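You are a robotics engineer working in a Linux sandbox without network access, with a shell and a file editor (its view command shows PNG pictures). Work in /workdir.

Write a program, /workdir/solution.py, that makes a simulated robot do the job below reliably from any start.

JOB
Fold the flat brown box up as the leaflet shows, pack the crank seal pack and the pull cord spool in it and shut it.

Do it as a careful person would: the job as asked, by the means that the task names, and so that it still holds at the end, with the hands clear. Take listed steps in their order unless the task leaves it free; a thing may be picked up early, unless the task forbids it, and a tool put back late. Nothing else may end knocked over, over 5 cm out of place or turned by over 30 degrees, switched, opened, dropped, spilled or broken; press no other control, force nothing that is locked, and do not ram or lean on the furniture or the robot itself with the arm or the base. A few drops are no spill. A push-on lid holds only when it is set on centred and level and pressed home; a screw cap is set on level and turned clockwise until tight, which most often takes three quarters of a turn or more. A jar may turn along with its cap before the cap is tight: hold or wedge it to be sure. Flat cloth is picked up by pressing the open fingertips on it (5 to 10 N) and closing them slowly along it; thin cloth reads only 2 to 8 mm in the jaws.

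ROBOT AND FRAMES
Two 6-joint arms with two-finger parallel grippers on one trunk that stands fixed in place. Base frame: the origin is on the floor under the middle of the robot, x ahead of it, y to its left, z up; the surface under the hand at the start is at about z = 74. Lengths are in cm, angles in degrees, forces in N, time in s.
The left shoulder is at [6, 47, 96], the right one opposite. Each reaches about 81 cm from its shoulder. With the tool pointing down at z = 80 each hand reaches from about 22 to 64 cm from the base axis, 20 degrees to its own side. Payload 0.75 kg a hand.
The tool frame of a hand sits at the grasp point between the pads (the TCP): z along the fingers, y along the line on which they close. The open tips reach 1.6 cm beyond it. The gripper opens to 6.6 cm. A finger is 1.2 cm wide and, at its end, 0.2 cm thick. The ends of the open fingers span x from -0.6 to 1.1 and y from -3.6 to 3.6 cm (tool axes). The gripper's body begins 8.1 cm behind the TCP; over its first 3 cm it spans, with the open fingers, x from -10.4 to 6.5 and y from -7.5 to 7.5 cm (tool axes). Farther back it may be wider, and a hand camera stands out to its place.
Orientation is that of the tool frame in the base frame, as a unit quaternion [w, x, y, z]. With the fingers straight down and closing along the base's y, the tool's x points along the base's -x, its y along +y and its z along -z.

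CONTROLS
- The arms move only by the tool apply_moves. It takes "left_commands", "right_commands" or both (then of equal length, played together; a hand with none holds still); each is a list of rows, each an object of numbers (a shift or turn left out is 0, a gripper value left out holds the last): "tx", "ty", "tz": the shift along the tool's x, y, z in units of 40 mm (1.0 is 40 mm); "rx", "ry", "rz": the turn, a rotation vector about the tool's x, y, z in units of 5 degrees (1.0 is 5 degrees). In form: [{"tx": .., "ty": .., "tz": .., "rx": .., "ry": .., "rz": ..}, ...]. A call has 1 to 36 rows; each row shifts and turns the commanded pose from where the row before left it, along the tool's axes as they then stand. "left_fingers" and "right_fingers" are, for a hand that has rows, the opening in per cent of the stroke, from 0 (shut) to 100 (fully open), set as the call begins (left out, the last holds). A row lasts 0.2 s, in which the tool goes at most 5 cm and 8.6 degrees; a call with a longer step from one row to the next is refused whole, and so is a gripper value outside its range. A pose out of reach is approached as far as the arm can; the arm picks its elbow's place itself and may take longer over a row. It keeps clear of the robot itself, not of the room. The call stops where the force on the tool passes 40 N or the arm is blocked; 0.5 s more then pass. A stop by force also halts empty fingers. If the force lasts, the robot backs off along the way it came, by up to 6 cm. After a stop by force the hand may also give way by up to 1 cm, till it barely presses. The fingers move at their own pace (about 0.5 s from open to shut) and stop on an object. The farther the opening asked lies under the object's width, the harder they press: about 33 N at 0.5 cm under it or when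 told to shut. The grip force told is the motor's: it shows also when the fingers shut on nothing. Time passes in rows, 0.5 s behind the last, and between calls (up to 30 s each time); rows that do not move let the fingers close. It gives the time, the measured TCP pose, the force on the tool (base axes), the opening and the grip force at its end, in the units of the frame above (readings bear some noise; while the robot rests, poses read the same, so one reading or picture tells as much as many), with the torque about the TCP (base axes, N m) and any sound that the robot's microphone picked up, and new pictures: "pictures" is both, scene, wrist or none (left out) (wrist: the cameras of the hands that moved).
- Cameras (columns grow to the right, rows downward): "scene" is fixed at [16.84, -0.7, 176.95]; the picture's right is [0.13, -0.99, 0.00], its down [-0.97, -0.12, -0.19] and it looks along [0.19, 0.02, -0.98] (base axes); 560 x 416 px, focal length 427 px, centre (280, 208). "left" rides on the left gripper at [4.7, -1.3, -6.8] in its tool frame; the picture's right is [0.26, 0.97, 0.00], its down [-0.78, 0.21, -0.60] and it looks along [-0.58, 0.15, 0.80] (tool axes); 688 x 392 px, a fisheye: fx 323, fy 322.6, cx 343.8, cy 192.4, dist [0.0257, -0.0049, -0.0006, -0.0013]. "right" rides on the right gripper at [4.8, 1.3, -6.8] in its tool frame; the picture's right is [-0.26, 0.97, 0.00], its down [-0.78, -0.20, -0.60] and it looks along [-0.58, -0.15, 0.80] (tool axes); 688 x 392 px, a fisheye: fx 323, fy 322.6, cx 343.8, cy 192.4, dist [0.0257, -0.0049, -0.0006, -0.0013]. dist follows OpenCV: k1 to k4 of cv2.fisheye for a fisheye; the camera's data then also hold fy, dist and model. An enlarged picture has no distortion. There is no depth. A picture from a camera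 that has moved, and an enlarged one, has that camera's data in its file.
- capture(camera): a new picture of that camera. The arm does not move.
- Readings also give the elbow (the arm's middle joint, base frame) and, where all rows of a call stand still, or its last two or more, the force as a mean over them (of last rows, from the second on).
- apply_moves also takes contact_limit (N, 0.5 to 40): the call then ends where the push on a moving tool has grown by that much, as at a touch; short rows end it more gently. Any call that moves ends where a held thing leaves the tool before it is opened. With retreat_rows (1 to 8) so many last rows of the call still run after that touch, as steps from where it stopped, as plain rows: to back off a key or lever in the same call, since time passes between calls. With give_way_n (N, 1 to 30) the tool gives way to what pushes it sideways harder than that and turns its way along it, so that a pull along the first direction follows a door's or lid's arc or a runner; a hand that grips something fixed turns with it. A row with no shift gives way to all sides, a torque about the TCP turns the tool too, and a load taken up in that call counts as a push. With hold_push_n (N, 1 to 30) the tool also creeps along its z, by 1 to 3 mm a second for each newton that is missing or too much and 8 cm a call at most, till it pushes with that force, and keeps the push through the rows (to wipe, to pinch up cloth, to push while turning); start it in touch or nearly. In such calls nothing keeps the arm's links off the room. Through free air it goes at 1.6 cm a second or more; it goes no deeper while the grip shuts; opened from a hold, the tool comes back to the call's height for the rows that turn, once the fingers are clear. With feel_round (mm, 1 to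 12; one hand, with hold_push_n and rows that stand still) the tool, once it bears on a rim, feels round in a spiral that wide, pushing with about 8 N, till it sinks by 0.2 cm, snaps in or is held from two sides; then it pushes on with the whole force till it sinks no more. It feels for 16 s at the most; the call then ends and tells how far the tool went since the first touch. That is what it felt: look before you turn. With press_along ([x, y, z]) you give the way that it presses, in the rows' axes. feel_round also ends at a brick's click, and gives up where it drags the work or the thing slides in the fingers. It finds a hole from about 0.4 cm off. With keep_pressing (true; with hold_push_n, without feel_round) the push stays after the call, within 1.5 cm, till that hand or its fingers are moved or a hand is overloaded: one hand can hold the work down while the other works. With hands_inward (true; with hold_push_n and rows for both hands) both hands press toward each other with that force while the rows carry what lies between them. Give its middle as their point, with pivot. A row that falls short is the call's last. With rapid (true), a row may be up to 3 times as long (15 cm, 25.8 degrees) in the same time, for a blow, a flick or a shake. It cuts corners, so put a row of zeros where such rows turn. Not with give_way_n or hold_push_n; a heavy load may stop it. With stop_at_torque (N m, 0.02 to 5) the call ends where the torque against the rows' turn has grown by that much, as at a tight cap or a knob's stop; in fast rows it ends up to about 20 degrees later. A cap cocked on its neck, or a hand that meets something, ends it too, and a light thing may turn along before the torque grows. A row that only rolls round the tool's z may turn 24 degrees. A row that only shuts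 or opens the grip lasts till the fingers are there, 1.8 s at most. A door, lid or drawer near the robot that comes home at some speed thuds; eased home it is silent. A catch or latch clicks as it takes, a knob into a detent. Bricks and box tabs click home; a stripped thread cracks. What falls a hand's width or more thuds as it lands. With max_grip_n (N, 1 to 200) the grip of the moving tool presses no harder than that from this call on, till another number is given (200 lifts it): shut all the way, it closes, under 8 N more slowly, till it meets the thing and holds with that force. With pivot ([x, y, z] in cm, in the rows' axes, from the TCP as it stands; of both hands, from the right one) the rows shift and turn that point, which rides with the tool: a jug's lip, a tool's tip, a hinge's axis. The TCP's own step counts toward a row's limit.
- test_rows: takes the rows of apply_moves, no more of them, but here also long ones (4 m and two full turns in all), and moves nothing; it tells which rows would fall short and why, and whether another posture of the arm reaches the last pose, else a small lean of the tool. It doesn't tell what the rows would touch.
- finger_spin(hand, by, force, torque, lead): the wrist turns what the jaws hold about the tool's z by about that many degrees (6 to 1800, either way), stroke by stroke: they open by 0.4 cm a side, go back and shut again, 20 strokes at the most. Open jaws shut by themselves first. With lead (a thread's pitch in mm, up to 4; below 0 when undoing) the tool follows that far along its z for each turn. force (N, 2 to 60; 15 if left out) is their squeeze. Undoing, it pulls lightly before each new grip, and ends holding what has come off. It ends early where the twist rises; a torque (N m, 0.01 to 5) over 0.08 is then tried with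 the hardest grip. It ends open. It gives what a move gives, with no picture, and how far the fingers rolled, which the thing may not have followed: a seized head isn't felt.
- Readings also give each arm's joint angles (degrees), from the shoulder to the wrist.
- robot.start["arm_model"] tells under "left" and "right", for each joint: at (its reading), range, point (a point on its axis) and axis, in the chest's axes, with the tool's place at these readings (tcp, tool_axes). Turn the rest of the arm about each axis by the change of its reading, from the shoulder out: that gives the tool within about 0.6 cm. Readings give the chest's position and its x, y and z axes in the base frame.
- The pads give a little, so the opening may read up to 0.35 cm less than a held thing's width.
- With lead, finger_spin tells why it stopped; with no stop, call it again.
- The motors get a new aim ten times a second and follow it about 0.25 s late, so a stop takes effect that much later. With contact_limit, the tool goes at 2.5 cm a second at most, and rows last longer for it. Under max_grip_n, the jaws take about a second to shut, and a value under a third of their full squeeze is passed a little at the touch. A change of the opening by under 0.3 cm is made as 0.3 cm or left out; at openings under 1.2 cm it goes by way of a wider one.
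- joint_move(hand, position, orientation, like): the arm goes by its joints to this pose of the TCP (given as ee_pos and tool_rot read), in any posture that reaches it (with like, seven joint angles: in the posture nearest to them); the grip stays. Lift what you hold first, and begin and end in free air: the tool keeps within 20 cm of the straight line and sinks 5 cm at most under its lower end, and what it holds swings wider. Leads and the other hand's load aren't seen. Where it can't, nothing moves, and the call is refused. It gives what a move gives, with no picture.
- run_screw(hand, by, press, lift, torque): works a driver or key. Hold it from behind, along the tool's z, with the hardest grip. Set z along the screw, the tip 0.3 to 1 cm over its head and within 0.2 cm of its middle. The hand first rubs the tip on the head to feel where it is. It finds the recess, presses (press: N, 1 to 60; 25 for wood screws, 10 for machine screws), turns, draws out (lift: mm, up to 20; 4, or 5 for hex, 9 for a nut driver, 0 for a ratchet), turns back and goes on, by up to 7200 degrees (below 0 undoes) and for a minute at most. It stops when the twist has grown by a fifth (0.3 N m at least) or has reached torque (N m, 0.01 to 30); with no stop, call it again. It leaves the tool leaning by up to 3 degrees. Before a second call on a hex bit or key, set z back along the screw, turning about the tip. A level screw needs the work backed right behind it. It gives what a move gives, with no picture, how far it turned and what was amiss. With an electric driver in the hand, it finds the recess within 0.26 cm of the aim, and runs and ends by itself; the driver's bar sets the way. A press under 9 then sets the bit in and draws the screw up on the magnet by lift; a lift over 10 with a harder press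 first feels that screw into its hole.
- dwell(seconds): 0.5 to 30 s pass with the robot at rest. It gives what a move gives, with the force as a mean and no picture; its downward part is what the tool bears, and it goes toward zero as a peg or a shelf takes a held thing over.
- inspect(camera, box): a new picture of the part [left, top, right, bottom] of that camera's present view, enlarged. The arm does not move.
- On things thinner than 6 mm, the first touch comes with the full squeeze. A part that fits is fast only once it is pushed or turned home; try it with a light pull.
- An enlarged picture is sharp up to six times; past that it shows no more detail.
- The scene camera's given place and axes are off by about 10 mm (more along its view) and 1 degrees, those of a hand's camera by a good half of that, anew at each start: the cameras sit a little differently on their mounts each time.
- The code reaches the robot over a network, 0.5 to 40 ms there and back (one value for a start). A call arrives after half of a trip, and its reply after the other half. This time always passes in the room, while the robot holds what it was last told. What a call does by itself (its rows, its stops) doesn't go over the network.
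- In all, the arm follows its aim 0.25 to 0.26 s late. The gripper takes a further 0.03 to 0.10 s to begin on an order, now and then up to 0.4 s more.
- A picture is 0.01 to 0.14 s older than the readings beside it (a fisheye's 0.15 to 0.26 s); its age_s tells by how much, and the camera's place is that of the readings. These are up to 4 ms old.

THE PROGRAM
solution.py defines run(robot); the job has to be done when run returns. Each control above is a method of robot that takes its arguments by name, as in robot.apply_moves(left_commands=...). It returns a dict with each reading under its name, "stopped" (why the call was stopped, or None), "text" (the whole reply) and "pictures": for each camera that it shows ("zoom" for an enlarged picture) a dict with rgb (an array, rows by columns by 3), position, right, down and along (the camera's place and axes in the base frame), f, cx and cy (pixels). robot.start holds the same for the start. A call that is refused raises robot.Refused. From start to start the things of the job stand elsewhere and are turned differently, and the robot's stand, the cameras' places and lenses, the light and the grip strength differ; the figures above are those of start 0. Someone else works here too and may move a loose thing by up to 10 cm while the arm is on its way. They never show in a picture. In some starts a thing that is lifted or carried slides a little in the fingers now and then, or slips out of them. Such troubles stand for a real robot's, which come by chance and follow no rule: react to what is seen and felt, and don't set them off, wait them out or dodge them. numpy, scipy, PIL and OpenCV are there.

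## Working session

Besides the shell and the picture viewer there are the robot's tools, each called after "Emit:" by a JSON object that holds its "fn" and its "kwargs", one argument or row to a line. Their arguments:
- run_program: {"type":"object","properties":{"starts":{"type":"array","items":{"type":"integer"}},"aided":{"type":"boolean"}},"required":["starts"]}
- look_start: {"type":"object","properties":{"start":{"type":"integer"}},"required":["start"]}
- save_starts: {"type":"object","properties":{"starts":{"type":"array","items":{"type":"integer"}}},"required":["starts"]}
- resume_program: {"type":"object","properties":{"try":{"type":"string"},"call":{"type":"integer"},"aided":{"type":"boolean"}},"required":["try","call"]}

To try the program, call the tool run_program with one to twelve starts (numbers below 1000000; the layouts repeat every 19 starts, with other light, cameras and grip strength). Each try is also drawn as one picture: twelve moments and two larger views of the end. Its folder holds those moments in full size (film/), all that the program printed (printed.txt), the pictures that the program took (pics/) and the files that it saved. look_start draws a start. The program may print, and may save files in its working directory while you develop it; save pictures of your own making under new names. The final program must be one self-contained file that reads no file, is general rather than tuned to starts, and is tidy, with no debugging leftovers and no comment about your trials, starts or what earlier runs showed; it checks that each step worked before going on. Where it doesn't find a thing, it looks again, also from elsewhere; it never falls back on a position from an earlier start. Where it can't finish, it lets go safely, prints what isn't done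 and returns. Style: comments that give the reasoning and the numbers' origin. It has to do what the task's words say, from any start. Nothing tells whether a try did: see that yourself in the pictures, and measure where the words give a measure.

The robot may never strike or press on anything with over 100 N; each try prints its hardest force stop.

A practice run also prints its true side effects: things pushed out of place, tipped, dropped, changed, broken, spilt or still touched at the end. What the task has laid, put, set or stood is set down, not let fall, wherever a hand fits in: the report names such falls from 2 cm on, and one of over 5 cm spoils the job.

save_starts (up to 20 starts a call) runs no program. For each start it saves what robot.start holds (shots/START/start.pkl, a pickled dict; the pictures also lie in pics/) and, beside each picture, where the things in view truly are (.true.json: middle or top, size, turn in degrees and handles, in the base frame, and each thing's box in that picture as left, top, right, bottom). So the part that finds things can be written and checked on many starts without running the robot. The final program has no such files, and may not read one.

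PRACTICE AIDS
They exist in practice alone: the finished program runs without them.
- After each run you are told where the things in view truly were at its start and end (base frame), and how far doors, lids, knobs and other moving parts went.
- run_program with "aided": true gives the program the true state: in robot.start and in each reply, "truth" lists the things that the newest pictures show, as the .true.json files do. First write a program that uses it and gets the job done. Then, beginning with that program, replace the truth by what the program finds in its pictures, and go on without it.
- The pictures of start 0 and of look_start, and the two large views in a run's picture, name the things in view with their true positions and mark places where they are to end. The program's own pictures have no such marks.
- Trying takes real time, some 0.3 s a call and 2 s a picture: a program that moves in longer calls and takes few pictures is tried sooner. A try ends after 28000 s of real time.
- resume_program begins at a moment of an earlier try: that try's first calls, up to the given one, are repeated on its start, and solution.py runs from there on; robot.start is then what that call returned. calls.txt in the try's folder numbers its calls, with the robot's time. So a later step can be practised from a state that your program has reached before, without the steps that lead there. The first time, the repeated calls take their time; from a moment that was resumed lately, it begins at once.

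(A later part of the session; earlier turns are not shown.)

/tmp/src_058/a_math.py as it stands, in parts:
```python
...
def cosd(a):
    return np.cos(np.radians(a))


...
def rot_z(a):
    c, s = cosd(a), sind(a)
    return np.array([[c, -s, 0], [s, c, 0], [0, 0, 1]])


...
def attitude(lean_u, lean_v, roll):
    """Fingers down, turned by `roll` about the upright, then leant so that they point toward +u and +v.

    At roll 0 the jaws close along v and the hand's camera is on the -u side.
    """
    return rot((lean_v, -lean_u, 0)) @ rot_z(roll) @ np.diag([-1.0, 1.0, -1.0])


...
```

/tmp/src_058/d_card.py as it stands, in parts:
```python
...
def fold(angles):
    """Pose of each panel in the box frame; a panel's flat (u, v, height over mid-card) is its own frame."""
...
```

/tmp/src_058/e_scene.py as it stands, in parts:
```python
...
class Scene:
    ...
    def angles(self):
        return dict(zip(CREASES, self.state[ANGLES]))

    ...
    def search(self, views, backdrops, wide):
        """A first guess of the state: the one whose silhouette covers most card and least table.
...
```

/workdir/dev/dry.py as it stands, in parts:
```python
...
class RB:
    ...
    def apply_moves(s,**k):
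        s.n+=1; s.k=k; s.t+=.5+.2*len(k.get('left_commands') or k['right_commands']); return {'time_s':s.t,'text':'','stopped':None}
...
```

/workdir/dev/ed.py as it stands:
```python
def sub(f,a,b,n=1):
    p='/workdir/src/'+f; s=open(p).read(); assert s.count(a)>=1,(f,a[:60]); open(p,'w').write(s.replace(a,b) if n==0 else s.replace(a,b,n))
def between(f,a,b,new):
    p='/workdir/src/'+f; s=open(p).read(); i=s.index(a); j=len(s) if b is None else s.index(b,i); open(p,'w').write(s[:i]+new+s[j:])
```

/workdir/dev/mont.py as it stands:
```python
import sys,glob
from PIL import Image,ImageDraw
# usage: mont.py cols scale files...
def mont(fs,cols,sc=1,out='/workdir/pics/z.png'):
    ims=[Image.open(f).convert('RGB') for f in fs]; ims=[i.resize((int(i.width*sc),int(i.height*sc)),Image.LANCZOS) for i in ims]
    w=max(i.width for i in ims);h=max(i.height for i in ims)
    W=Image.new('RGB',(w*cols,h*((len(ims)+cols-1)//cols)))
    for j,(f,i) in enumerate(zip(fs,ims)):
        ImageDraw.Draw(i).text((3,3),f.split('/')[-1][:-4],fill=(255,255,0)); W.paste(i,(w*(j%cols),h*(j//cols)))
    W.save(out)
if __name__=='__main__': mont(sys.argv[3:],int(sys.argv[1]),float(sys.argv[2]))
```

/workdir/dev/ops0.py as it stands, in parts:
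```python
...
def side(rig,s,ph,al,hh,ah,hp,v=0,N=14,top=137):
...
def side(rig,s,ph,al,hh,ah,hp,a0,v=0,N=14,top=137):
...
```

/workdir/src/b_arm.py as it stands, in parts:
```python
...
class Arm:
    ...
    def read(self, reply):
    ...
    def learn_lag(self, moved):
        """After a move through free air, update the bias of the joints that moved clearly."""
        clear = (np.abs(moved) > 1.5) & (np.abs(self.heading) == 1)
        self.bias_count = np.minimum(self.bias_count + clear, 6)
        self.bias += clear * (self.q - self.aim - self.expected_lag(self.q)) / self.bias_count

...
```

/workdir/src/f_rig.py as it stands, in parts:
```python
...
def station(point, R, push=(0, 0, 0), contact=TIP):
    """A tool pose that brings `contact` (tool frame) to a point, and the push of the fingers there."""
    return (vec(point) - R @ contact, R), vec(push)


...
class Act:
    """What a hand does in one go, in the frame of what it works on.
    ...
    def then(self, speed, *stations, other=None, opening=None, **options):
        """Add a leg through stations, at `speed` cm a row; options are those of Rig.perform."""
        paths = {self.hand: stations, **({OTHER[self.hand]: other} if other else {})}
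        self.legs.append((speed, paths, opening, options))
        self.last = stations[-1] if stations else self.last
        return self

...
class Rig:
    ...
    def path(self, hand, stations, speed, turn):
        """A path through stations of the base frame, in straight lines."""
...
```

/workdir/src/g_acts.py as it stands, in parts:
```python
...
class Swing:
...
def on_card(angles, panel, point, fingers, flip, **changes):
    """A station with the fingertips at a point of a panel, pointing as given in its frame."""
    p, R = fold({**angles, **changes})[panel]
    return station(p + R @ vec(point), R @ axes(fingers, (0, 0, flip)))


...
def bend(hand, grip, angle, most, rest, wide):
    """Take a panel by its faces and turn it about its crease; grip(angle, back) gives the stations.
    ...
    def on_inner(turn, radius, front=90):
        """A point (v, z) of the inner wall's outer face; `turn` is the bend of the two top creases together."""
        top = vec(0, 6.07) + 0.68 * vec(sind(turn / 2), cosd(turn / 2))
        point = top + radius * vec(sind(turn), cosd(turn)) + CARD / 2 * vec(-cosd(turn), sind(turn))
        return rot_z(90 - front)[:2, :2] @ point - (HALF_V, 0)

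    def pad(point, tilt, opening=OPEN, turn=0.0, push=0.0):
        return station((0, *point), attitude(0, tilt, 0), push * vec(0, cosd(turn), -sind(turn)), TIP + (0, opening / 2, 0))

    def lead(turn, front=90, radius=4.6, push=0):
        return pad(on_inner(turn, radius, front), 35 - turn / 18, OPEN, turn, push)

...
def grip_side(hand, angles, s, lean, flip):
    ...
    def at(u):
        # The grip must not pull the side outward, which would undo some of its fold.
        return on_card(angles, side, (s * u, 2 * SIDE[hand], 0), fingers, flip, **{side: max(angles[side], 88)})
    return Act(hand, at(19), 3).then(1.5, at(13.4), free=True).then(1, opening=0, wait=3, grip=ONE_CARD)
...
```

```bash
cd /workdir && sed -i 's|self.bias += clear \* (self.q - self.aim - self.expected_lag(self.q)) / self.bias_count|self.bias += clear * (self.q - self.aim - self.expected_lag(self.q)) / np.maximum(self.bias_count, 1)|' src/b_arm.py && python3 - <<'E'
import glob,re
for d in sorted(glob.glob('/workdir/runs/05[678]_start*')):
    try: L=open(d+'/log.txt').read().split('\n')
    except: continue
    idx=[i for i,l in enumerate(L) if re.search(r'n1[34] .*R\[ ?-?0\. +-7\.33 +2\.7 \]',l)]
    for i in idx[:1]:
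        A={}
        for l in L[:i]:
            if l.startswith('#'):
                for k,v in re.findall(r' (top|inner|side[+-])=(-?\d+)',l): A[k]=v
        out=[]
        for l in L[i:i+6]:
            m=re.search(r'R\[([^\]]*)\] e\[([^\]]*)\] F\[([^\]]*)\] o(\S+)',l)
            if not m: break
            z=float(m[1].split()[2])+float(m[2].split()[2]); t=re.search(r'top=(\d+)',l)
            out.append('%.2f/%3s%s%s'%(z,m[3].split()[2],' t'+t[1] if t else '',' CLICK' if 'click' in l else ''))
        print(d[-11:].lstrip('/s'),'top',A.get('top'),'|',' | '.join(out))
E
```

```text
057_start10 top 97 | 2.30/-11 t69 | 2.41/-10 | 2.26/ 11 t73 | 2.18/ 14 t79 | 2.05/ 16 CLICK | 1.68/ 14
057_start13 top 97 | 2.74/ -8 t74 | 2.76/ -9 | 2.59/  7 | 2.58/ 14 | 2.48/ 19 t81 CLICK | 2.38/ 20
057_start15 top 98 | 2.51/ -9 t69 | 2.48/-10 | 2.49/  8 t70 | 2.36/ 12 t77 | 2.14/ 14 t80 CLICK | 1.83/ 16
057_start16 top 97 | 2.57/ -8 t71 | 2.60/ -8 | 2.55/ 11 | 2.45/ 14 t79 | 2.41/ 19 t80 CLICK | 1.78/ 15
057_start17 top 97 | 2.64/-10 t69 | 2.66/ -9 | 2.61/ 11 | 2.44/ 14 t81 CLICK | 2.15/ 16 | 1.83/ 15
057_start18 top 97 | 2.54/ -9 t68 | 2.55/-10 | 2.51/  8 | 2.45/ 13 t71 | 2.24/ 17 t80 CLICK | 2.06/ 18
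057_start4 top 96 | 2.75/-10 t72 | 2.78/ -8 | 2.77/ 12 | 2.72/ 15 t75 | 2.64/ 22 t81 CLICK | 2.41/ 20
057_start6 top 98 | 2.58/-10 t71 | 2.61/-10 | 2.50/ 12 t77 | 2.34/ 15 t80 CLICK | 2.23/ 17 | 1.66/ 14
057_start7 top 97 | 2.43/-11 t69 | 2.42/ -9 | 2.38/ 12 | 2.28/ 17 t77 | 2.25/ 18 t79 | 2.08/ 20 t80 CLICK
057_start9 top 98 | 2.56/-10 t71 | 2.65/ -9 | 2.53/ 12 t73 | 2.45/ 13 t80 | 2.38/ 18 CLICK | 2.18/ 20
058_start0 top 97 | 2.65/ -9 t70 | 2.70/ -9 | 2.60/ 11 t72 | 2.49/ 13 t79 | 2.40/ 17 CLICK | 2.16/ 18
058_start1 top 97 | 2.52/-10 t72 | 2.59/ -9 | 2.51/  9 | 2.43/ 15 t79 | 2.38/ 20 CLICK | 2.30/ 22 t80
058_start10 top 97 | 2.66/-10 t70 | 2.69/ -8 | 2.53/  7 t73 | 2.41/ 16 t80 CLICK | 2.35/ 18 | 1.76/ 14
058_start11 top 97 | 2.57/-12 t72 | 2.63/-10 | 2.56/ 10 t73 | 2.48/ 18 t80 CLICK | 2.41/ 19 | 2.40/ 21
058_start12 top 97 | 2.87/-12 t70 | 2.89/-10 | 2.77/  6 | 2.74/ 14 t75 | 2.68/ 18 t80 CLICK | 2.64/ 20
058_start14 top 97 | 2.48/-10 t69 | 2.50/ -9 | 2.38/ 12 t75 | 2.30/ 16 t80 CLICK | 2.18/ 15 | 1.93/ 17
058_start16 top 97 | 2.70/ -9 t69 | 2.69/ -9 | 2.62/  8 t75 | 2.53/ 12 t80 CLICK | 2.50/ 17 | 2.29/ 18
058_start2 top 97 | 3.10/-10 t69 | 3.14/ -9 | 3.05/  8 | 3.04/ 12 t73 | 2.94/ 16 t80 CLICK | 2.73/ 16
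058_start3 top 97 | 2.56/ -9 t69 | 2.57/ -9 | 2.46/ 10 | 2.38/ 14 t78 | 2.33/ 18 t81 CLICK | 2.33/ 20
058_start5 top 72 | 2.17/-12 t65 | 2.20/-10 | 2.15/  6 | 2.13/ 13 | 2.13/ 14 | 2.06/ 19
058_start7 top 97 | 2.63/-10 t70 | 2.62/ -9 | 2.51/  9 | 2.48/ 16 t72 | 2.35/ 20 t80 CLICK | 2.31/ 22
058_start8 top 97 | 2.08/  2 t93
```

```bash
cd /workdir && python3 - <<'E'
import sys; sys.path.insert(0,'dev')
from ed import *
between('g_acts.py','''    def astride(z, push=0):''','''    # The tabs drag on the bottom''','''    def upright(front, back=0.0):
        R, point = attitude(0, 35 + 0.62 * (90 - front), 0), rot_z(90 - front)[:2, :2] @ (-CARD / 2, 4.5)
        return station(vec(0, point[0] - HALF_V, point[1]) - back * R[:, 2], R, contact=TIP - (0, OPEN / 2, 0))

    def astride(z, push=0):
        return station((0, -7.33, z), attitude(0, 0, 0), (0, 0, -push))

    front, bent = angles["front"], angles["top"] + angles["inner"]
    rolled = front > 75 and bent > 145
    if rolled:
        act = Act("right", astride(9), 5).then(1, astride(2.1), free=True)
    elif bent > 60:
        # The top has been bent before and has sprung back, so the outer finger has to stand the wall up.
        front = np.clip(front, 40, 80)
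        act = Act("right", upright(front - 10, 6), OPEN).then(1.2, upright(front - 10))
        act.then(0.7, *map(upright, np.linspace(front, 88, 4)))
    else:
        front, bent = min(front, 60), max(bent, 15)
        act = Act("right", lead(bent - 10, front - 9, 8.7), OPEN).then(1.5, lead(bent - 10, front - 9, 1.4))
        act.then(0.7, *(lead(bent, angle, 1.4) for angle in np.linspace(front, 84, 5)))
        # Of the two top creases, the one that gives first grows softer and takes the whole bend. That
        # has to be the front wall's: so the finger pushes close to them, and drags outward as it goes.
        for turn, radius, push in ((30, 1.4, 11), (45, 1.5, 12), (60, 1.7, 11), (75, 1.9, 10),
                                   (90, 2.2, 9), (102, 2.6, 8), (100, 4.6, 4)):
            if turn > bent:
                act.then(0.3, lead(turn, 90, radius, push))
    for turn, radius, tilt in () if rolled else ((110, 4.6, 20), (128, 4.6, 8), (146, 4.6, 0), (162, 4.4, -2)):
        point = on_inner(turn, radius)
        opening = (point[0] + 8.1) / cosd(tilt)
        act.then(0.5, pad(point, tilt, opening, turn, 3), opening=opening, wait=1)
''')
E
cat > solution.py <<'E'
import numpy as np,os
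def run(robot):
    n=len([f for f in os.listdir('/workdir/pics') if f.startswith('var59_')]); open(f'/workdir/pics/var59_{n}','w').close()
    def go(tag,dz,rows=3,**kw):
        r=robot.apply_moves(right_commands=[{'tz':dz/4}]+[{'tz':0}]*(rows-1),**kw)
        A={t['name'][15:]:t.get('now') for t in r.get('truth') or []}
        print(n,tag,'z%.2f'%r['right_ee_pos'][2],np.round(r['right_contact_force']),r['right_opening'],r['right_finger_force'],[A.get(k) for k in('front wall','wall top','inner wall')],'CLICK' if 'click' in r['text'] else '',r['stopped'] or '')
        return 'click' in r['text']
    if n==0:
        for i in range(3):
            if go('more',.25): break
    elif n==1:
        go('grip7',0,5,right_fingers=0,max_grip_n=7)
        for i in range(3):
            if go('more',.2): break
    else:
        go('relax',-1.3); go('open',0,5,right_fingers=20); go('up',-.6); go('grip',0,7,right_fingers=0,max_grip_n=8)
        for i in range(6):
            if go('more',.35): break
E
rm -f pics/var59_*
```

```text
(no output)
```

Emit:
{"fn": "resume_program", "kwargs": {
  "try": "058_start5",
  "call": 339,
  "aided": true
}}

```text
start 5: the program ran to its end; ended at 591 s after 3 calls; force stops 1, the hardest at 40 N; side effects: pb is still touched; pb front is still touched; pb inner is still touched; pb right back ear is still touched; picture: runs/059_start5/film.png
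truly, at the start (base frame, cm): flat brown box middle [37.3, 10.1, 74.1], turned -1.0 degrees; crank seal pack middle [42.9, -27.1, 74.9], turned 149.0 degrees; flat brown box inside top [37.3, 10.2, 74.3], turned -1.0 degrees; pull cord spool middle [41.2, -16.9, 75.0], turned -87.0 degrees; flat brown box inner wall middle [37.1, -6.9, 74.1], turned to -0.0 degrees (shut 90.0, open 0.0); flat brown box left side middle [25.7, 10.2, 74.1], turned to -0.0 degrees (shut 90.0, open 0.0); flat brown box left front ear middle [25.6, -0.1, 74.1], turned to -0.0 degrees (shut 90.0, open 0.0); flat brown box wall top middle [37.1, -3.8, 74.1], turned to -0.0 degrees (shut 90.0, open 0.0); flat brown box front wall middle [37.2, -0.5, 74.1], turned to -0.0 degrees (shut 90.0, open 0.0); flat brown box left back ear middle [25.9, 20.5, 74.1], turned to 0.0 degrees (shut 90.0, open 0.0); flat brown box back wall middle [37.4, 20.6, 74.1], turned to -0.0 degrees (shut 90.0, open 0.0); flat brown box right front ear middle [48.7, -0.3, 74.1], turned to -0.0 degrees (shut 90.0, open 0.0); flat brown box right side middle [48.8, 9.9, 74.1], turned to -0.0 degrees (shut 90.0, open 0.0); flat brown box left lid wing middle [27.1, 31.2, 74.1], turned to 0.0 degrees (shut 90.0, open 0.0); flat brown box right back ear middle [49.0, 20.2, 74.1], turned to 0.0 degrees (shut 90.0, open 0.0); flat brown box lid middle [37.5, 30.7, 74.1], turned to 0.0 degrees (shut 90.0, open 0.0)
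truly, at the end (base frame, cm): flat brown box middle [35.0, 0.6, 74.1], turned -7.0 degrees; crank seal pack middle [42.9, -27.1, 74.9], turned 149.0 degrees; flat brown box inside top [35.1, 0.7, 74.3], turned -7.0 degrees; pull cord spool middle [41.2, -16.9, 75.0], turned -87.0 degrees; flat brown box front wall middle [34.1, -7.0, 77.1], turned to 90.1 degrees (shut 90.0, open 0.0); flat brown box inner wall middle [34.2, -6.4, 77.3], turned to 112.1 degrees (shut 90.0, open 0.0); flat brown box wall top middle [34.1, -6.7, 80.1], turned to 67.9 degrees (shut 90.0, open 0.0); flat brown box back wall middle [36.4, 11.1, 74.1], turned to 0.1 degrees (shut 90.0, open 0.0); flat brown box right front ear middle [39.9, -7.4, 77.1], turned to 89.7 degrees (shut 90.0, open 0.0); flat brown box right back ear middle [41.8, 7.3, 77.1], turned to 86.0 degrees (shut 90.0, open 0.0); flat brown box left front ear middle [28.4, -6.0, 77.1], turned to 89.7 degrees (shut 90.0, open 0.0); flat brown box left back ear middle [30.2, 8.7, 77.1], turned to 88.1 degrees (shut 90.0, open 0.0); flat brown box right side middle [43.7, -0.5, 77.1], turned to 88.1 degrees (shut 90.0, open 0.0); flat brown box left side middle [26.4, 1.7, 77.1], turned to 88.4 degrees (shut 90.0, open 0.0); flat brown box lid middle [37.6, 21.0, 74.2], turned to -0.1 degrees (shut 90.0, open 0.0); flat brown box right lid wing middle [48.0, 20.1, 74.2], turned to 0.2 degrees (shut 90.0, open 0.0)
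truly, parts that move: flat brown box inner wall turns from 90 (shut) to 0 (open) degrees: -0 at the start, -0 to 115 on the way, 112.1 at the end; flat brown box left side turns from 90 (shut) to 0 (open) degrees: -0 at the start, -0 to 156.5 on the way, 88.4 at the end; flat brown box left front ear turns from 90 (shut) to 0 (open) degrees: -0 at the start, -63.3 to 152.9 on the way, 89.7 at the end; flat brown box wall top turns from 90 (shut) to 0 (open) degrees: -0 at the start, -0.7 to 75.3 on the way, 67.9 at the end; flat brown box front wall turns from 90 (shut) to 0 (open) degrees: -0 at the start, -2.1 to 91.4 on the way, 90.1 at the end; flat brown box left back ear turns from 90 (shut) to 0 (open) degrees: 0 at the start, -63.2 to 155.7 on the way, 88.1 at the end; flat brown box back wall turns from 90 (shut) to 0 (open) degrees: -0 at the start, -1.4 to 0.3 on the way, 0.1 at the end; flat brown box right front ear turns from 90 (shut) to 0 (open) degrees: -0 at the start, -70.9 to 153 on the way, 89.7 at the end
0 more z77.83 [-0.  2. 19.] 0.86 15.5 [90.1, 66.6, 113.3]  
0 more z77.62 [ 1.  2. 20.] 0.86 15.3 [90.1, 67.2, 112.8]  
0 more z77.20 [ 2.  5. 16.] 0.86 13.4 [90.1, 67.9, 112.1]
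```

Emit:
{"fn": "resume_program", "kwargs": {
  "try": "058_start5",
  "call": 339,
  "aided": true
}}

```text
start 5: the program ran to its end; ended at 592 s after 4 calls; force stops 0; side effects: pb is still touched; pb front is still touched; pb inner is still touched; pb right back ear is still touched; picture: runs/060_start5/film.png
truly, at the start (base frame, cm): flat brown box middle [37.3, 10.1, 74.1], turned -1.0 degrees; crank seal pack middle [42.9, -27.1, 74.9], turned 149.0 degrees; flat brown box inside top [37.3, 10.2, 74.3], turned -1.0 degrees; pull cord spool middle [41.2, -16.9, 75.0], turned -87.0 degrees; flat brown box inner wall middle [37.1, -6.9, 74.1], turned to -0.0 degrees (shut 90.0, open 0.0); flat brown box left side middle [25.7, 10.2, 74.1], turned to -0.0 degrees (shut 90.0, open 0.0); flat brown box left front ear middle [25.6, -0.1, 74.1], turned to -0.0 degrees (shut 90.0, open 0.0); flat brown box wall top middle [37.1, -3.8, 74.1], turned to -0.0 degrees (shut 90.0, open 0.0); flat brown box front wall middle [37.2, -0.5, 74.1], turned to -0.0 degrees (shut 90.0, open 0.0); flat brown box left back ear middle [25.9, 20.5, 74.1], turned to 0.0 degrees (shut 90.0, open 0.0); flat brown box back wall middle [37.4, 20.6, 74.1], turned to -0.0 degrees (shut 90.0, open 0.0); flat brown box right front ear middle [48.7, -0.3, 74.1], turned to -0.0 degrees (shut 90.0, open 0.0); flat brown box right side middle [48.8, 9.9, 74.1], turned to -0.0 degrees (shut 90.0, open 0.0); flat brown box left lid wing middle [27.1, 31.2, 74.1], turned to 0.0 degrees (shut 90.0, open 0.0); flat brown box right back ear middle [49.0, 20.2, 74.1], turned to 0.0 degrees (shut 90.0, open 0.0); flat brown box lid middle [37.5, 30.7, 74.1],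 turned to 0.0 degrees (shut 90.0, open 0.0)
truly, at the end (base frame, cm): flat brown box middle [35.0, 0.6, 74.1], turned -7.0 degrees; crank seal pack middle [42.9, -27.1, 74.9], turned 149.0 degrees; flat brown box inside top [35.0, 0.7, 74.3], turned -7.0 degrees; pull cord spool middle [41.2, -16.9, 75.0], turned -87.0 degrees; flat brown box front wall middle [34.1, -7.0, 77.1], turned to 90.1 degrees (shut 90.0, open 0.0); flat brown box inner wall middle [34.1, -6.4, 77.3], turned to 111.9 degrees (shut 90.0, open 0.0); flat brown box wall top middle [34.1, -6.7, 80.1], turned to 68.0 degrees (shut 90.0, open 0.0); flat brown box back wall middle [36.4, 11.0, 74.1], turned to 0.1 degrees (shut 90.0, open 0.0); flat brown box right back ear middle [41.7, 7.3, 77.1], turned to 86.0 degrees (shut 90.0, open 0.0); flat brown box left front ear middle [28.4, -6.0, 77.1], turned to 89.7 degrees (shut 90.0, open 0.0); flat brown box right front ear middle [39.9, -7.5, 77.1], turned to 89.7 degrees (shut 90.0, open 0.0); flat brown box left back ear middle [30.2, 8.6, 77.1], turned to 88.1 degrees (shut 90.0, open 0.0); flat brown box right side middle [43.7, -0.6, 77.1], turned to 88.1 degrees (shut 90.0, open 0.0); flat brown box left side middle [26.4, 1.7, 77.1], turned to 88.4 degrees (shut 90.0, open 0.0); flat brown box lid middle [37.6, 21.0, 74.2], turned to -0.1 degrees (shut 90.0, open 0.0); flat brown box right lid wing middle [48.0, 20.0, 74.2], turned to 0.2 degrees (shut 90.0, open 0.0)
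truly, parts that move: flat brown box inner wall turns from 90 (shut) to 0 (open) degrees: -0 at the start, -0 to 113.9 on the way, 111.9 at the end; flat brown box left side turns from 90 (shut) to 0 (open) degrees: -0 at the start, -0 to 88.4 on the way, 88.4 at the end; flat brown box left front ear turns from 90 (shut) to 0 (open) degrees: -0 at the start, -0 to 89.7 on the way, 89.7 at the end; flat brown box wall top turns from 90 (shut) to 0 (open) degrees: -0 at the start, -0 to 68 on the way, 68 at the end; flat brown box front wall turns from 90 (shut) to 0 (open) degrees: -0 at the start, -0 to 90.2 on the way, 90.1 at the end; flat brown box left back ear turns from 90 (shut) to 0 (open) degrees: 0 at the start, 0 to 88.1 on the way, 88.1 at the end; flat brown box back wall turns from 90 (shut) to 0 (open) degrees: -0 at the start, -0 to 0.1 on the way, 0.1 at the end; flat brown box right front ear turns from 90 (shut) to 0 (open) degrees: -0 at the start, -0 to 89.7 on the way, 89.7 at the end
1 grip7 z77.35 [ 2.  9. 10.] 0.9 8.1 [90.1, 66.9, 113.0]  
1 more z77.18 [ 2.  8. 11.] 0.9 8.5 [90.1, 67.4, 112.6]  
1 more z76.88 [ 2.  9. 10.] 0.9 8.7 [90.1, 67.7, 112.2]  
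1 more z76.73 [ 2.  9. 10.] 0.88 7.8 [90.1, 68.0, 111.9]
```

Emit:
{"fn": "resume_program", "kwargs": {
  "try": "058_start5",
  "call": 339,
  "aided": true
}}

```text
start 5: the program ran to its end; ended at 604 s after 10 calls; force stops 0; side effects: pb is still touched; pb front is still touched; pb inner is still touched; pb right back ear is still touched; picture: runs/061_start5/film.png
truly, at the start (base frame, cm): flat brown box middle [37.3, 10.1, 74.1], turned -1.0 degrees; crank seal pack middle [42.9, -27.1, 74.9], turned 149.0 degrees; flat brown box inside top [37.3, 10.2, 74.3], turned -1.0 degrees; pull cord spool middle [41.2, -16.9, 75.0], turned -87.0 degrees; flat brown box inner wall middle [37.1, -6.9, 74.1], turned to -0.0 degrees (shut 90.0, open 0.0); flat brown box left side middle [25.7, 10.2, 74.1], turned to -0.0 degrees (shut 90.0, open 0.0); flat brown box left front ear middle [25.6, -0.1, 74.1], turned to -0.0 degrees (shut 90.0, open 0.0); flat brown box wall top middle [37.1, -3.8, 74.1], turned to -0.0 degrees (shut 90.0, open 0.0); flat brown box front wall middle [37.2, -0.5, 74.1], turned to -0.0 degrees (shut 90.0, open 0.0); flat brown box left back ear middle [25.9, 20.5, 74.1], turned to 0.0 degrees (shut 90.0, open 0.0); flat brown box back wall middle [37.4, 20.6, 74.1], turned to -0.0 degrees (shut 90.0, open 0.0); flat brown box right front ear middle [48.7, -0.3, 74.1], turned to -0.0 degrees (shut 90.0, open 0.0); flat brown box right side middle [48.8, 9.9, 74.1], turned to -0.0 degrees (shut 90.0, open 0.0); flat brown box left lid wing middle [27.1, 31.2, 74.1], turned to 0.0 degrees (shut 90.0, open 0.0); flat brown box right back ear middle [49.0, 20.2, 74.1], turned to 0.0 degrees (shut 90.0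, open 0.0); flat brown box lid middle [37.5, 30.7, 74.1], turned to 0.0 degrees (shut 90.0, open 0.0)
truly, at the end (base frame, cm): flat brown box middle [34.7, 0.4, 74.1], turned -8.0 degrees; crank seal pack middle [42.9, -27.1, 74.9], turned 149.0 degrees; flat brown box inside top [34.8, 0.5, 74.3], turned -8.0 degrees; pull cord spool middle [41.2, -16.9, 75.0], turned -87.0 degrees; flat brown box front wall middle [33.7, -7.2, 77.1], turned to 90.1 degrees (shut 90.0, open 0.0); flat brown box inner wall middle [33.8, -6.6, 77.3], turned to 112.3 degrees (shut 90.0, open 0.0); flat brown box wall top middle [33.8, -6.9, 80.1], turned to 67.6 degrees (shut 90.0, open 0.0); flat brown box back wall middle [36.2, 10.8, 74.1], turned to 0.1 degrees (shut 90.0, open 0.0); flat brown box right front ear middle [39.5, -7.7, 77.1], turned to 89.7 degrees (shut 90.0, open 0.0); flat brown box right back ear middle [41.5, 7.0, 77.1], turned to 85.9 degrees (shut 90.0, open 0.0); flat brown box left front ear middle [28.0, -6.1, 77.1], turned to 89.7 degrees (shut 90.0, open 0.0); flat brown box left back ear middle [30.0, 8.5, 77.1], turned to 88.1 degrees (shut 90.0, open 0.0); flat brown box right side middle [43.4, -0.8, 77.1], turned to 88.2 degrees (shut 90.0, open 0.0); flat brown box left side middle [26.1, 1.5, 77.1], turned to 88.4 degrees (shut 90.0, open 0.0); flat brown box lid middle [37.5, 20.8, 74.2], turned to -0.1 degrees (shut 90.0, open 0.0); flat brown box right lid wing middle [47.9, 19.7, 74.2], turned to 0.2 degrees (shut 90.0, open 0.0)
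truly, parts that move: flat brown box inner wall turns from 90 (shut) to 0 (open) degrees: -0 at the start, -0 to 113.9 on the way, 112.3 at the end; flat brown box left side turns from 90 (shut) to 0 (open) degrees: -0 at the start, -0 to 88.4 on the way, 88.4 at the end; flat brown box left front ear turns from 90 (shut) to 0 (open) degrees: -0 at the start, -0 to 89.7 on the way, 89.7 at the end; flat brown box wall top turns from 90 (shut) to 0 (open) degrees: -0 at the start, -0 to 67.6 on the way, 67.6 at the end; flat brown box front wall turns from 90 (shut) to 0 (open) degrees: -0 at the start, -0 to 90.2 on the way, 90.1 at the end; flat brown box left back ear turns from 90 (shut) to 0 (open) degrees: 0 at the start, 0 to 88.1 on the way, 88.1 at the end; flat brown box back wall turns from 90 (shut) to 0 (open) degrees: -0 at the start, -0 to 0.1 on the way, 0.1 at the end; flat brown box right front ear turns from 90 (shut) to 0 (open) degrees: -0 at the start, -0 to 89.7 on the way, 89.7 at the end
2 relax z77.93 [ 4. 10.  4.] 0.84 14.3 [90.1, 66.4, 113.5]  
2 open z77.60 [1. 6. 4.] 1.49 4.5 [90.1, 66.5, 113.4]  
2 up z77.60 [ 4. 10. -1.] 1.53 5.6 [90.1, 66.5, 113.4]  
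2 grip z77.59 [ 2. 10. -0.] 1.51 4.8 [90.1, 66.5, 113.4]  
2 more z77.59 [2. 8. 2.] 1.49 5.1 [90.1, 66.5, 113.4]  
2 more z77.58 [3. 9. 5.] 0.88 6.8 [90.1, 66.6, 113.3]  
2 more z77.57 [ 3. 10. 10.] 0.88 7.3 [90.1, 66.9, 113.0]  
2 more z77.50 [ 1.  8. 11.] 0.88 6.7 [90.1, 67.2, 112.8]  
2 more z77.16 [ 2.  7. 10.] 0.9 7.0 [90.1, 67.4, 112.5]  
2 more z76.82 [ 1.  7. 10.] 0.9 7.5 [90.1, 67.6, 112.3]
```

```bash
cd /workdir && python3 - <<'E'
import sys; sys.path.insert(0,'dev')
from ed import *
sub('g_acts.py','''        # The grip must not pull the side outward, which would undo some of its fold.
        return on_card(angles, side, (s * u, 2 * SIDE[hand], 0), fingers, flip, **{side: max(angles[side], 88)})''','''        # The grip squares the side up; pulled outward, it would lose some of its fold.
        return on_card(angles, side, (s * u, 2 * SIDE[hand], 0), fingers, flip, **{side: 90.5})''')
E
grep -B6 "TROUBLE" runs/058_start7/log.txt | cut -c1-230; echo; grep -B7 -A3 "TROUBLE" runs/058_start1/log.txt | cut -c1-230; for s in 1 2 11; do echo; awk '/STEP shut/{f=1} f' runs/058_start$s/log.txt | grep -B6 -m1 RESULT | cut -c1-200; done
```

```text
#400 t686 n3 L[ 5.94 19.3  10.48] e[ 0.08  0.1  -0.1 ] F[ 8 -1 -5] o5.0 wing+=110
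#401 t688 n3 L[ 5.37 19.44 10.29] e[0.23 0.13 0.04] F[ 9  0 -4] o3.9 back=34 wing+=126
#402 t689 n3 L[ 4.93 19.69  9.97] e[0.25 0.11 0.05] F[ 9  1 -2] o2.5 wing+=146
#403 t695 n28 L[ 4.65 20.01  9.54] e[0.1  0.12 0.06] F[ 5  1 -2] o1.1 lid=2 flap=19 wing+=166
#404 t696 n4 L[ 5.91 19.31 10.48] e[-0.34  0.05 -0.27] F[0 2 4] o6.6 back=30 flap=26 wing+=93
#405 t698 n7 L[ 9.3  25.38 11.88] e[-2.56 -5.78 -2.1 ] F[2 2 1] o6.6 back=27 lid=4 flap=25 box[35.1 -0.3 -9. ] stopped in row 7 (left hand): the arm was blocked; the commanded pose is now the measured one
TROUBLE the left hand was stopped (stopped in row 7 (left hand): the arm was blocked; the commanded pose is now the measured one)

CARRY crank seal pack right 0 [ 30.36 -31.17 358.1 ] [ 36.7   -2.21 449.23]
#478 t826 n9 L[-27.66  24.49  32.41] e[ 0.06 -0.14 -0.34] F[ 2 -5  3] o6.6
#479 t830 n15 R[-11.66 -28.57   8.  ] e[-0.05  0.27 -0.1 ] F[1 1 3] o6.6
SPOT #482  pack S+R (array([  30.58,  -30.84, -181.71]), 0.65) [ 30.2 -30.9  -1. ]
#483 t833 n7 R[ -7.94 -28.31   2.8 ] e[-0.09  0.2  -0.05] F[2 1 3] o6.6
#484 t835 n6 R[ -7.94 -28.31   0.45] e[-0.17  0.11 -0.02] F[1 0 4] o6.6
#485 t838 n6 R[ -7.94 -28.31   0.45] e[-0.22  0.16 -0.11] F[0 1 2] o0.0
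TROUBLE the right hand's grip reads 0.0 cm
#486 t839 n1 R[ -8.16 -28.15   0.34] e[-0.19  0.28 -0.03] F[2 1 2] o0.0
#487 t840 n2 R[ -8.16 -28.15   0.34] e[-0.24  0.33 -0.03] F[1 0 3] o3.0
#488 t842 n4 R[ -8.16 -28.17   4.34] e[-0.27  0.34 -0.07] F[-1 -1 -5] o3.0

SEEN #550 S+L+R s0 fit346 mis0.0 [38.9  -2.76 -0.39] d[0.2  0.14 0.61] back 87.4~0.5(87.0) lid 81.2~0.5(81.5) flap 78.7~14.7(94.1) be+ 85.1~0.5(89.4) be- 84.3~0.6(89.4) cpu101
#551 t939 n11 L[0.02 5.65 4.46] e[0.34 0.08 0.02] F[-3  3  7] o6.6 R[-0.06 -5.52  9.5 ] e[ 0.01 -0.27  0.01] F[-1  0  3] o0.0
#552 t947 n34 L[0.01 5.65 4.14] e[ 0.24  0.18 -0.4 ] F[-1  1  2] o6.6 R[-0.06 -5.52  6.1 ] e[-0.02 -0.15 -0.1 ] F[0 0 3] o0.0 side-=90 back=88 lid=93 flap=87
#553 t950 n13 L[ 0.06 12.27 13.45] e[ 0.11  0.07 -0.19] F[ 6 -3 -2] o6.6
#554 t952 n7 L[ 0.06 12.27 13.45] e[ 0.09  0.15 -0.17] F[ 5 -3 -3] o6.6 R[-0.06 -5.52 12.  ] e[ 0.05 -0.07  0.05] F[ 0 -2 -4] o0.0
SEEN #558 S+L+R s0 fit323 mis0.7 [38.83 -2.78 -0.61] d[0.13 0.12 0.39] back 87.1~0.6(87.9) lid 86.9~0.5(93.5) flap 87.4~11.4(86.3) be+ 84.6~0.5(89.4) be- 84.3~0.5(89.8) cpu103
RESULT shut the lid True 174.0

SEEN #537 S+L+R s0 fit381 mis0.0 [37.41  0.66 -3.25] d[ 0.21 -0.04 -0.25] back 86.9~0.4(86.9) lid 80.2~0.6(80.7) flap 90.3~19.6(94.3) be+ 85.0~0.6(89.4) be- 85.7~0.5(89.4) cpu134
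#538 t971 n11 L[0.02 5.69 4.45] e[0.39 0.03 0.17] F[-2  4  6] o6.6 R[ 0.06 -5.49  9.5 ] e[ 0.   -0.18  0.13] F[-1 -2  2] o0.0
#539 t978 n34 L[0.02 5.68 4.14] e[ 0.26  0.05 -0.2 ] F[-2  2  1] o6.6 R[ 0.06 -5.49  6.1 ] e[-0.03 -0.06 -0.2 ] F[1 0 2] o0.0 back=88 lid=94 wing+=94 flap=86
#540 t981 n13 L[-0.01 12.31 13.45] e[ 0.14  0.06 -0.04] F[ 6 -3 -3] o6.6
#541 t983 n7 L[-0.01 12.31 13.45] e[ 0.1   0.09 -0.02] F[ 5 -4 -3] o6.6 R[ 0.06 -5.49 12.  ] e[-0.1  -0.06  0.02] F[-1  0 -4] o0.0
SEEN #545 S+L+R s0 fit346 mis5.5 [37.47  0.59 -3.22] d[ 0.27 -0.01 -0.22] back 88.3~0.4(87.9) lid 82.6~0.6(94.0) flap 86.0~11.5(85.8) be+ 84.5~0.5(89.4) be- 85.0~0.5(89.5) cpu136
RESULT shut the lid True 170.9

SEEN #489 S+L+R s0 fit360 mis0.0 [38.2  -1.29 -2.33] d[0.1  0.41 0.67] back 84.8~0.4(86.9) lid 83.1~0.5(81.1) flap 89.7~18.2(94.2) be+ 83.3~0.9(89.4) be- 85.4~0.5(89.4) cpu93
#490 t833 n11 L[-0.11  5.72  4.45] e[0.39 0.01 0.07] F[-2  2  6] o6.6 R[-0.07 -5.46  9.5 ] e[ 0.05 -0.29 -0.07] F[ 0 -1  3] o0.0
#491 t840 n34 L[-0.11  5.71  4.14] e[ 0.31  0.1  -0.31] F[-2  1  1] o6.6 R[-0.07 -5.46  6.1 ] e[-0.02 -0.18 -0.37] F[1 0 2] o0.0 back=88 side+=90 lid=94 wing-=91 wing+=94 flap=86
#492 t843 n13 L[-0.13 12.33 13.45] e[ 0.23 -0.01 -0.13] F[ 4 -4 -2] o6.6
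#493 t845 n7 L[-0.13 12.33 13.45] e[ 0.18  0.08 -0.15] F[ 5 -3 -4] o6.6 R[-0.07 -5.46 12.  ] e[-0.06 -0.09 -0.29] F[ 0 -1 -4] o0.0
SEEN #497 S+L+R s0 fit323 mis13.0 [38.16 -1.21 -2.26] d[0.06 0.39 0.74] back 87.3~0.4(88.0) lid 79.1~1.1(94.4) flap 83.4~1.4(85.4) be+ 82.9~0.6(89.4) be- 84.8~0.5(89.8) cpu95
RESULT shut the lid True 166.4
```

```bash
cd /workdir && grep -A12 "TROUBLE" runs/058_start7/log.txt | cut -c1-200 | tail -8; grep -A14 "TROUBLE" runs/058_start1/log.txt | cut -c1-200 | tail -10; for s in 1 11; do echo; awk '/STEP shut/{f=1} f' runs/058_start$s/log.txt | awk '/RESULT/{g++} g>=1' | cut -c1-210|head -24; done; ls runs/058_start11/ov | grep 0497; python3 dev/mont.py 3 0.7 runs/058_start11/ov/0497*
```

```text
#410 t704 n3 L[ 8.3  24.72 20.5 ] e[-0.09  0.2   0.03] F[-1  0 -4] o6.6
#411 t707 n14 R[0.03 0.68 8.9 ] e[ 0.02 -0.03  0.09] F[ 0 -2 -4] o6.6 box[34.9 -0.3 -7. ]
SEEN #414 S+L s0 fit361 mis0.2 [34.78  0.21 -6.61] d[-0.12  0.51  0.39] back 33.3~0.4(33.4) flap 24.1~0.9(24.6) be+ 86.5~4.9(88.2) wing+ 90.5~0.3(89.9) be- 86.5~5.6(89.0) cpu87
RESULT fold in the far wing None 90.5

STEP turn up the near wing call 414 t708 cpu87 {'side-': 90, 'be-': 89, 'back': 33, 'fe-': 90, 'front': 90, 'inner': 99, 'top': 80, 'side+': 90, 'be+': 88, 'lid': 3, 'fe+': 90, 'flap': 25, 'wing+': 90
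PLAN 0.06 [34.78  0.21 -6.61] () [0.   0.02 4.04 0.06 0.6  0.62 4.64 0.66]
WAY 0 left 0.004260699021379269
#490 t844 n3 R[ -8.16 -28.19  14.34] e[-0.22  0.01 -0.19] F[ 1 -1 -5] o3.0
PACKED crank seal pack [ -7.94 -28.31   0.  ] 0.9998646299603203
SEEN #492 S s0 fit237 mis0.0 [38.84 -2.68 -0.74] d[0.14 0.32 0.26] be- 85.0~2.8(88.9) cpu96
SPOT #492  pack S (array([  28.22,  -23.96, -178.33]), 0.58) [ 27.9 -23.8   4. ]
PLAN 0.06 [38.84 -2.68 -0.74] () [0.   0.04 0.04  inf  inf 0.1 ]
CARRY crank seal pack right 0 [ 28.22 -23.96 361.67] [ 36.65  -2.26 449.26]
#493 t849 n3 R[-13.84 -21.56   8.  ] e[-0.03  0.06  0.04] F[2 1 3] o6.6
SPOT #496  pack S+R (array([  28.2 ,  -23.69, -176.34]), 0.67) [ 27.9 -23.8   4. ]
#497 t852 n7 R[-10.36 -21.14   2.8 ] e[ 0.05 -0.03  0.05] F[0 2 3] o6.6
#498 t854 n6 R[-10.36 -21.14   0.45] e[-0.02 -0.05 -0.04] F[0 1 3] o6.6

RESULT shut the lid True 174.0
PLAN 0.0 [38.83 -2.78 -0.61] () [0.   0.02]
WAY 0 left 0.0
#559 t956 n4 L[-0.   25.17 19.9 ] e[ 0.    0.11 -0.07] F[ 8 -2 -2] o6.6
#560 t958 n7 R[ -0. -11.   7.] e[0.05 0.02 0.1 ] F[-5 -3  3] o0.0
SEEN #564 S+L+R s0 fit358 mis1.0 [39.04 -2.98 -0.82] d[ 0.34 -0.08  0.18] lid 87.8~0.4(93.5) flap 93.4~10.4(86.3) be+ 84.4~0.5(89.4) be- 84.1~0.4(89.8) cpu104
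#565 t962 n9 L[-0.   19.61 12.79] e[ 0.03  0.18 -0.09] F[-5  2  1] o6.6 R[-0.  -8.   4.3] e[0.07 0.01 0.1 ] F[-4 -3  3] o0.0
#566 t965 n14 L[-0.  10.1  8.3] e[-0.02  0.27 -0.2 ] F[-5  4  1] o6.6
#567 t969 n16 L[-0.    5.92  6.19] e[-0.07  0.26 -0.53] F[-4  4  3] o6.6
#568 t972 n10 L[-0.    5.92  6.19] e[-0.06  0.16 -0.6 ] F[-4  4  2] o6.6 R[-0.   -7.66 10.62] e[ 0.08 -0.09  0.23] F[-5 -3  1] o0.0
#569 t973 n3 L[-0.    5.73  6.31] e[-0.1   0.28 -0.72] F[-3  4  1] o6.6 R[-0.   -6.54 10.06] e[ 0.06 -0.14  0.09] F[-5 -3  3] o0.0
#570 t974 n3 L[-0.    5.73  6.31] e[-0.07  0.25 -0.69] F[-4  4  1] o6.6 R[-0.   -7.55 10.64] e[ 0.13 -0.05  0.04] F[ 5  4 -4] o0.0
#571 t975 n3 L[-0.    5.73  6.31] e[-0.08  0.21 -0.69] F[-3  3  2] o6.6 R[-0.   -6.62 10.09] e[-0.13  0.23  0.32] F[-6 -4  1] o0.0
#572 t976 n3 L[-0.    5.73  6.31] e[-0.05  0.18 -0.67] F[-3  3  1] o6.6 R[-0.   -5.45  9.86] e[-0.29  0.4   0.42] F[-5 -4  3] o0.0
#573 t977 n3 L[-0.    5.72  5.81] e[-0.07  0.17 -0.57] F[-5  4  2] o6.6 R[-0.   -5.74  8.71] e[-0.15  0.51  0.4 ] F[2 1 3] o0.0
#574 t978 n3 L[-0.   5.7  5.1] e[-0.05  0.21 -0.43] F[-4  4  3] o6.6 R[-0.   -6.05  7.51] e[-0.06  0.45  0.41] F[1 1 2] o0.0
#575 t979 n3 L[-0.    5.69  4.77] e[-0.07  0.26 -0.48] F[-3  3  3] o6.6 R[-0.   -6.47  6.5 ] e[-0.17  0.28  0.37] F[1 0 2] o0.0
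#576 t982 n8 L[-0.    5.68  4.45] e[-0.11  0.2  -0.61] F[-3  2  3] o6.6 R[ -0. -14.   9.] e[-0.07  0.14  0.09] F[ 5  2 -4] o0.0
SEEN #580 S+L+R s0 fit492 mis0.0 [38.95 -2.85 -0.56] d[0.15 0.15 0.44] back 88.7~0.6(87.9) lid 90.1~0.6(93.5) flap 73.5~12.9(86.3) be+ 84.4~0.4(89.4) be- 84.1~0.4(89.8) cpu105
#581 t986 n11 L[0.12 5.55 4.45] e[-0.    0.14 -0.55] F[-2  3  2] o6.6 R[ 0.06 -5.63  9.5 ] e[-0.03 -0.25 -0.09] F[-2 -2  2] o0.0
#582 t994 n34 L[0.11 5.53 4.14] e[ 0.07  0.09 -0.58] F[-3  4  3] o6.6 R[ 0.06 -5.63  6.1 ] e[-0.19 -0.15 -0.26] F[ 0 -1  3] o0.0
#583 t997 n13 L[ 0.15 12.16 13.45] e[ 0.08  0.03 -0.06] F[ 5 -4 -4] o6.6
#584 t999 n7 L[ 0.15 12.16 13.45] e[ 0.01  0.06 -0.04] F[ 5 -5 -3] o6.6 R[ 0.06 -5.63 12.  ] e[-0.12 -0.07  0.04] F[-1  0 -4] o0.0
SEEN #588 S+L+R s0 fit417 mis0.0 [38.83 -2.82 -0.9 ] d[0.03 0.18 0.1 ] back 87.2~0.5(88.0) lid 89.5~0.4(94.0) flap 84.9~5.5(85.8) be+ 84.2~0.5(89.4) be- 84.1~0.5(89.7) cpu106

RESULT shut the lid True 166.4
PLAN 0.0 [38.16 -1.21 -2.26] () [0.   0.02]
WAY 0 left 0.0
#498 t849 n4 L[-0.   25.17 19.9 ] e[ 0.15 -0.01 -0.19] F[ 7 -1 -2] o6.6
#499 t851 n6 R[  0. -11.   7.] e[-0.02  0.14  0.34] F[2 2 2] o0.0
SEEN #503 S+L+R s0 fit477 mis8.1 [38.13 -1.33 -2.4 ] d[0.03 0.27 0.6 ] lid 81.4~0.7(94.4) be+ 82.3~0.4(89.4) be- 84.6~0.5(89.8) cpu96
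#504 t855 n9 L[-0.   19.61 12.79] e[ 0.1   0.08 -0.03] F[-4  3  2] o6.6 R[ 0.  -8.   4.3] e[ 0.12  0.09 -0.05] F[-4 -3  3] o0.0
#505 t859 n14 L[-0.  10.1  8.3] e[ 0.18  0.26 -0.11] F[-4  5  3] o6.6
#506 t862 n16 L[-0.    5.92  6.18] e[ 0.01  0.18 -0.21] F[-4  5  3] o6.6
#507 t865 n10 L[-0.    5.92  6.18] e[ 0.05  0.09 -0.23] F[-2  3  3] o6.6 R[ 0.   -8.12 11.09] e[ 0.02 -0.09 -0.15] F[-5 -5  2] o0.0
#508 t866 n3 L[-0.    5.73  6.31] e[ 0.02  0.23 -0.33] F[-4  5  1] o6.6 R[ 0.   -7.12 10.34] e[-0.   -0.05 -0.2 ] F[-4 -4  2] o0.0
#509 t867 n2 L[-0.    5.73  6.31] e[ 0.06  0.2  -0.3 ] F[-4  4  2] o6.6 R[ 0.   -7.55 10.64] e[ 0.   -0.01 -0.24] F[ 5  4 -6] o0.0
#510 t868 n3 L[-0.    5.73  6.31] e[ 0.08  0.19 -0.3 ] F[-4  4  1] o6.6 R[ 0.   -6.62 10.1 ] e[-0.05  0.26  0.05] F[-3 -5  3] o0.0
#511 t869 n3 L[-0.    5.73  6.31] e[ 0.11  0.17 -0.27] F[-3  2  1] o6.6 R[ 0.   -5.45  9.86] e[-0.24  0.46  0.25] F[-4 -4  2] o0.0
#512 t871 n3 L[-0.    5.72  5.81] e[ 0.1   0.13 -0.13] F[-2  3  3] o6.6 R[ 0.   -5.74  8.71] e[-0.09  0.5   0.27] F[1 1 1] o0.0
#513 t872 n3 L[-0.   5.7  5.1] e[-0.03  0.2  -0.36] F[-4  3  4] o6.6 R[ 0.   -6.05  7.51] e[-0.05  0.42  0.26] F[1 1 2] o0.0
#514 t873 n3 L[-0.    5.69  4.77] e[ 0.01  0.16 -0.24] F[-4  4  4] o6.6 R[ 0.   -6.47  6.5 ] e[-0.13  0.39  0.27] F[0 1 3] o0.0
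#515 t875 n8 L[-0.    5.68  4.45] e[ 0.06  0.15 -0.38] F[-4  3  3] o6.6 R[  0. -14.   9.] e[-0.12  0.2  -0.05] F[ 4  3 -4] o0.0 box[38.1 -1.9 -3. ]
SEEN #519 S+L+R s0 fit474 mis0.0 [38.15 -1.47 -2.21] d[0.05 0.43 0.79] back 85.8~0.4(88.0) lid 92.7~0.4(94.4) flap 75.5~0.7(85.5) be+ 82.3~0.4(89.4) be- 84.6~0.4(89.7) cpu97
#520 t880 n11 L[-0.    5.81  4.45] e[ 0.14  0.08 -0.37] F[-3  2  2] o6.6 R[-0.04 -5.36  9.5 ] e[-0.09 -0.15 -0.12] F[ 0 -1  2] o0.0
#521 t887 n34 L[-0.    5.8   4.14] e[ 0.19  0.09 -0.26] F[-1  1  3] o6.6 R[-0.04 -5.36  6.1 ] e[-0.2  -0.12 -0.49] F[0 0 3] o0.0
#522 t890 n13 L[ 0.02 12.43 13.45] e[ 0.11  0.06 -0.05] F[ 5 -3 -4] o6.6
#523 t892 n7 L[ 0.02 12.43 13.45] e[ 0.1   0.11 -0.04] F[ 5 -4 -3] o6.6 R[-0.04 -5.36 12.  ] e[-0.09 -0.01 -0.3 ] F[ 1 -1 -4] o0.0
SEEN #527 S+L+R s0 fit436 mis1.2 [38.15 -1.41 -2.42] d[0.05 0.49 0.58] back 86.4~0.4(88.0) lid 90.3~0.3(94.7) flap 84.6~5.5(85.2) be+ 82.1~0.5(89.4) be- 84.4~0.4(89.7) cpu98
0497_0left.jpg
0497_0right.jpg
0497_0scene.jpg
```

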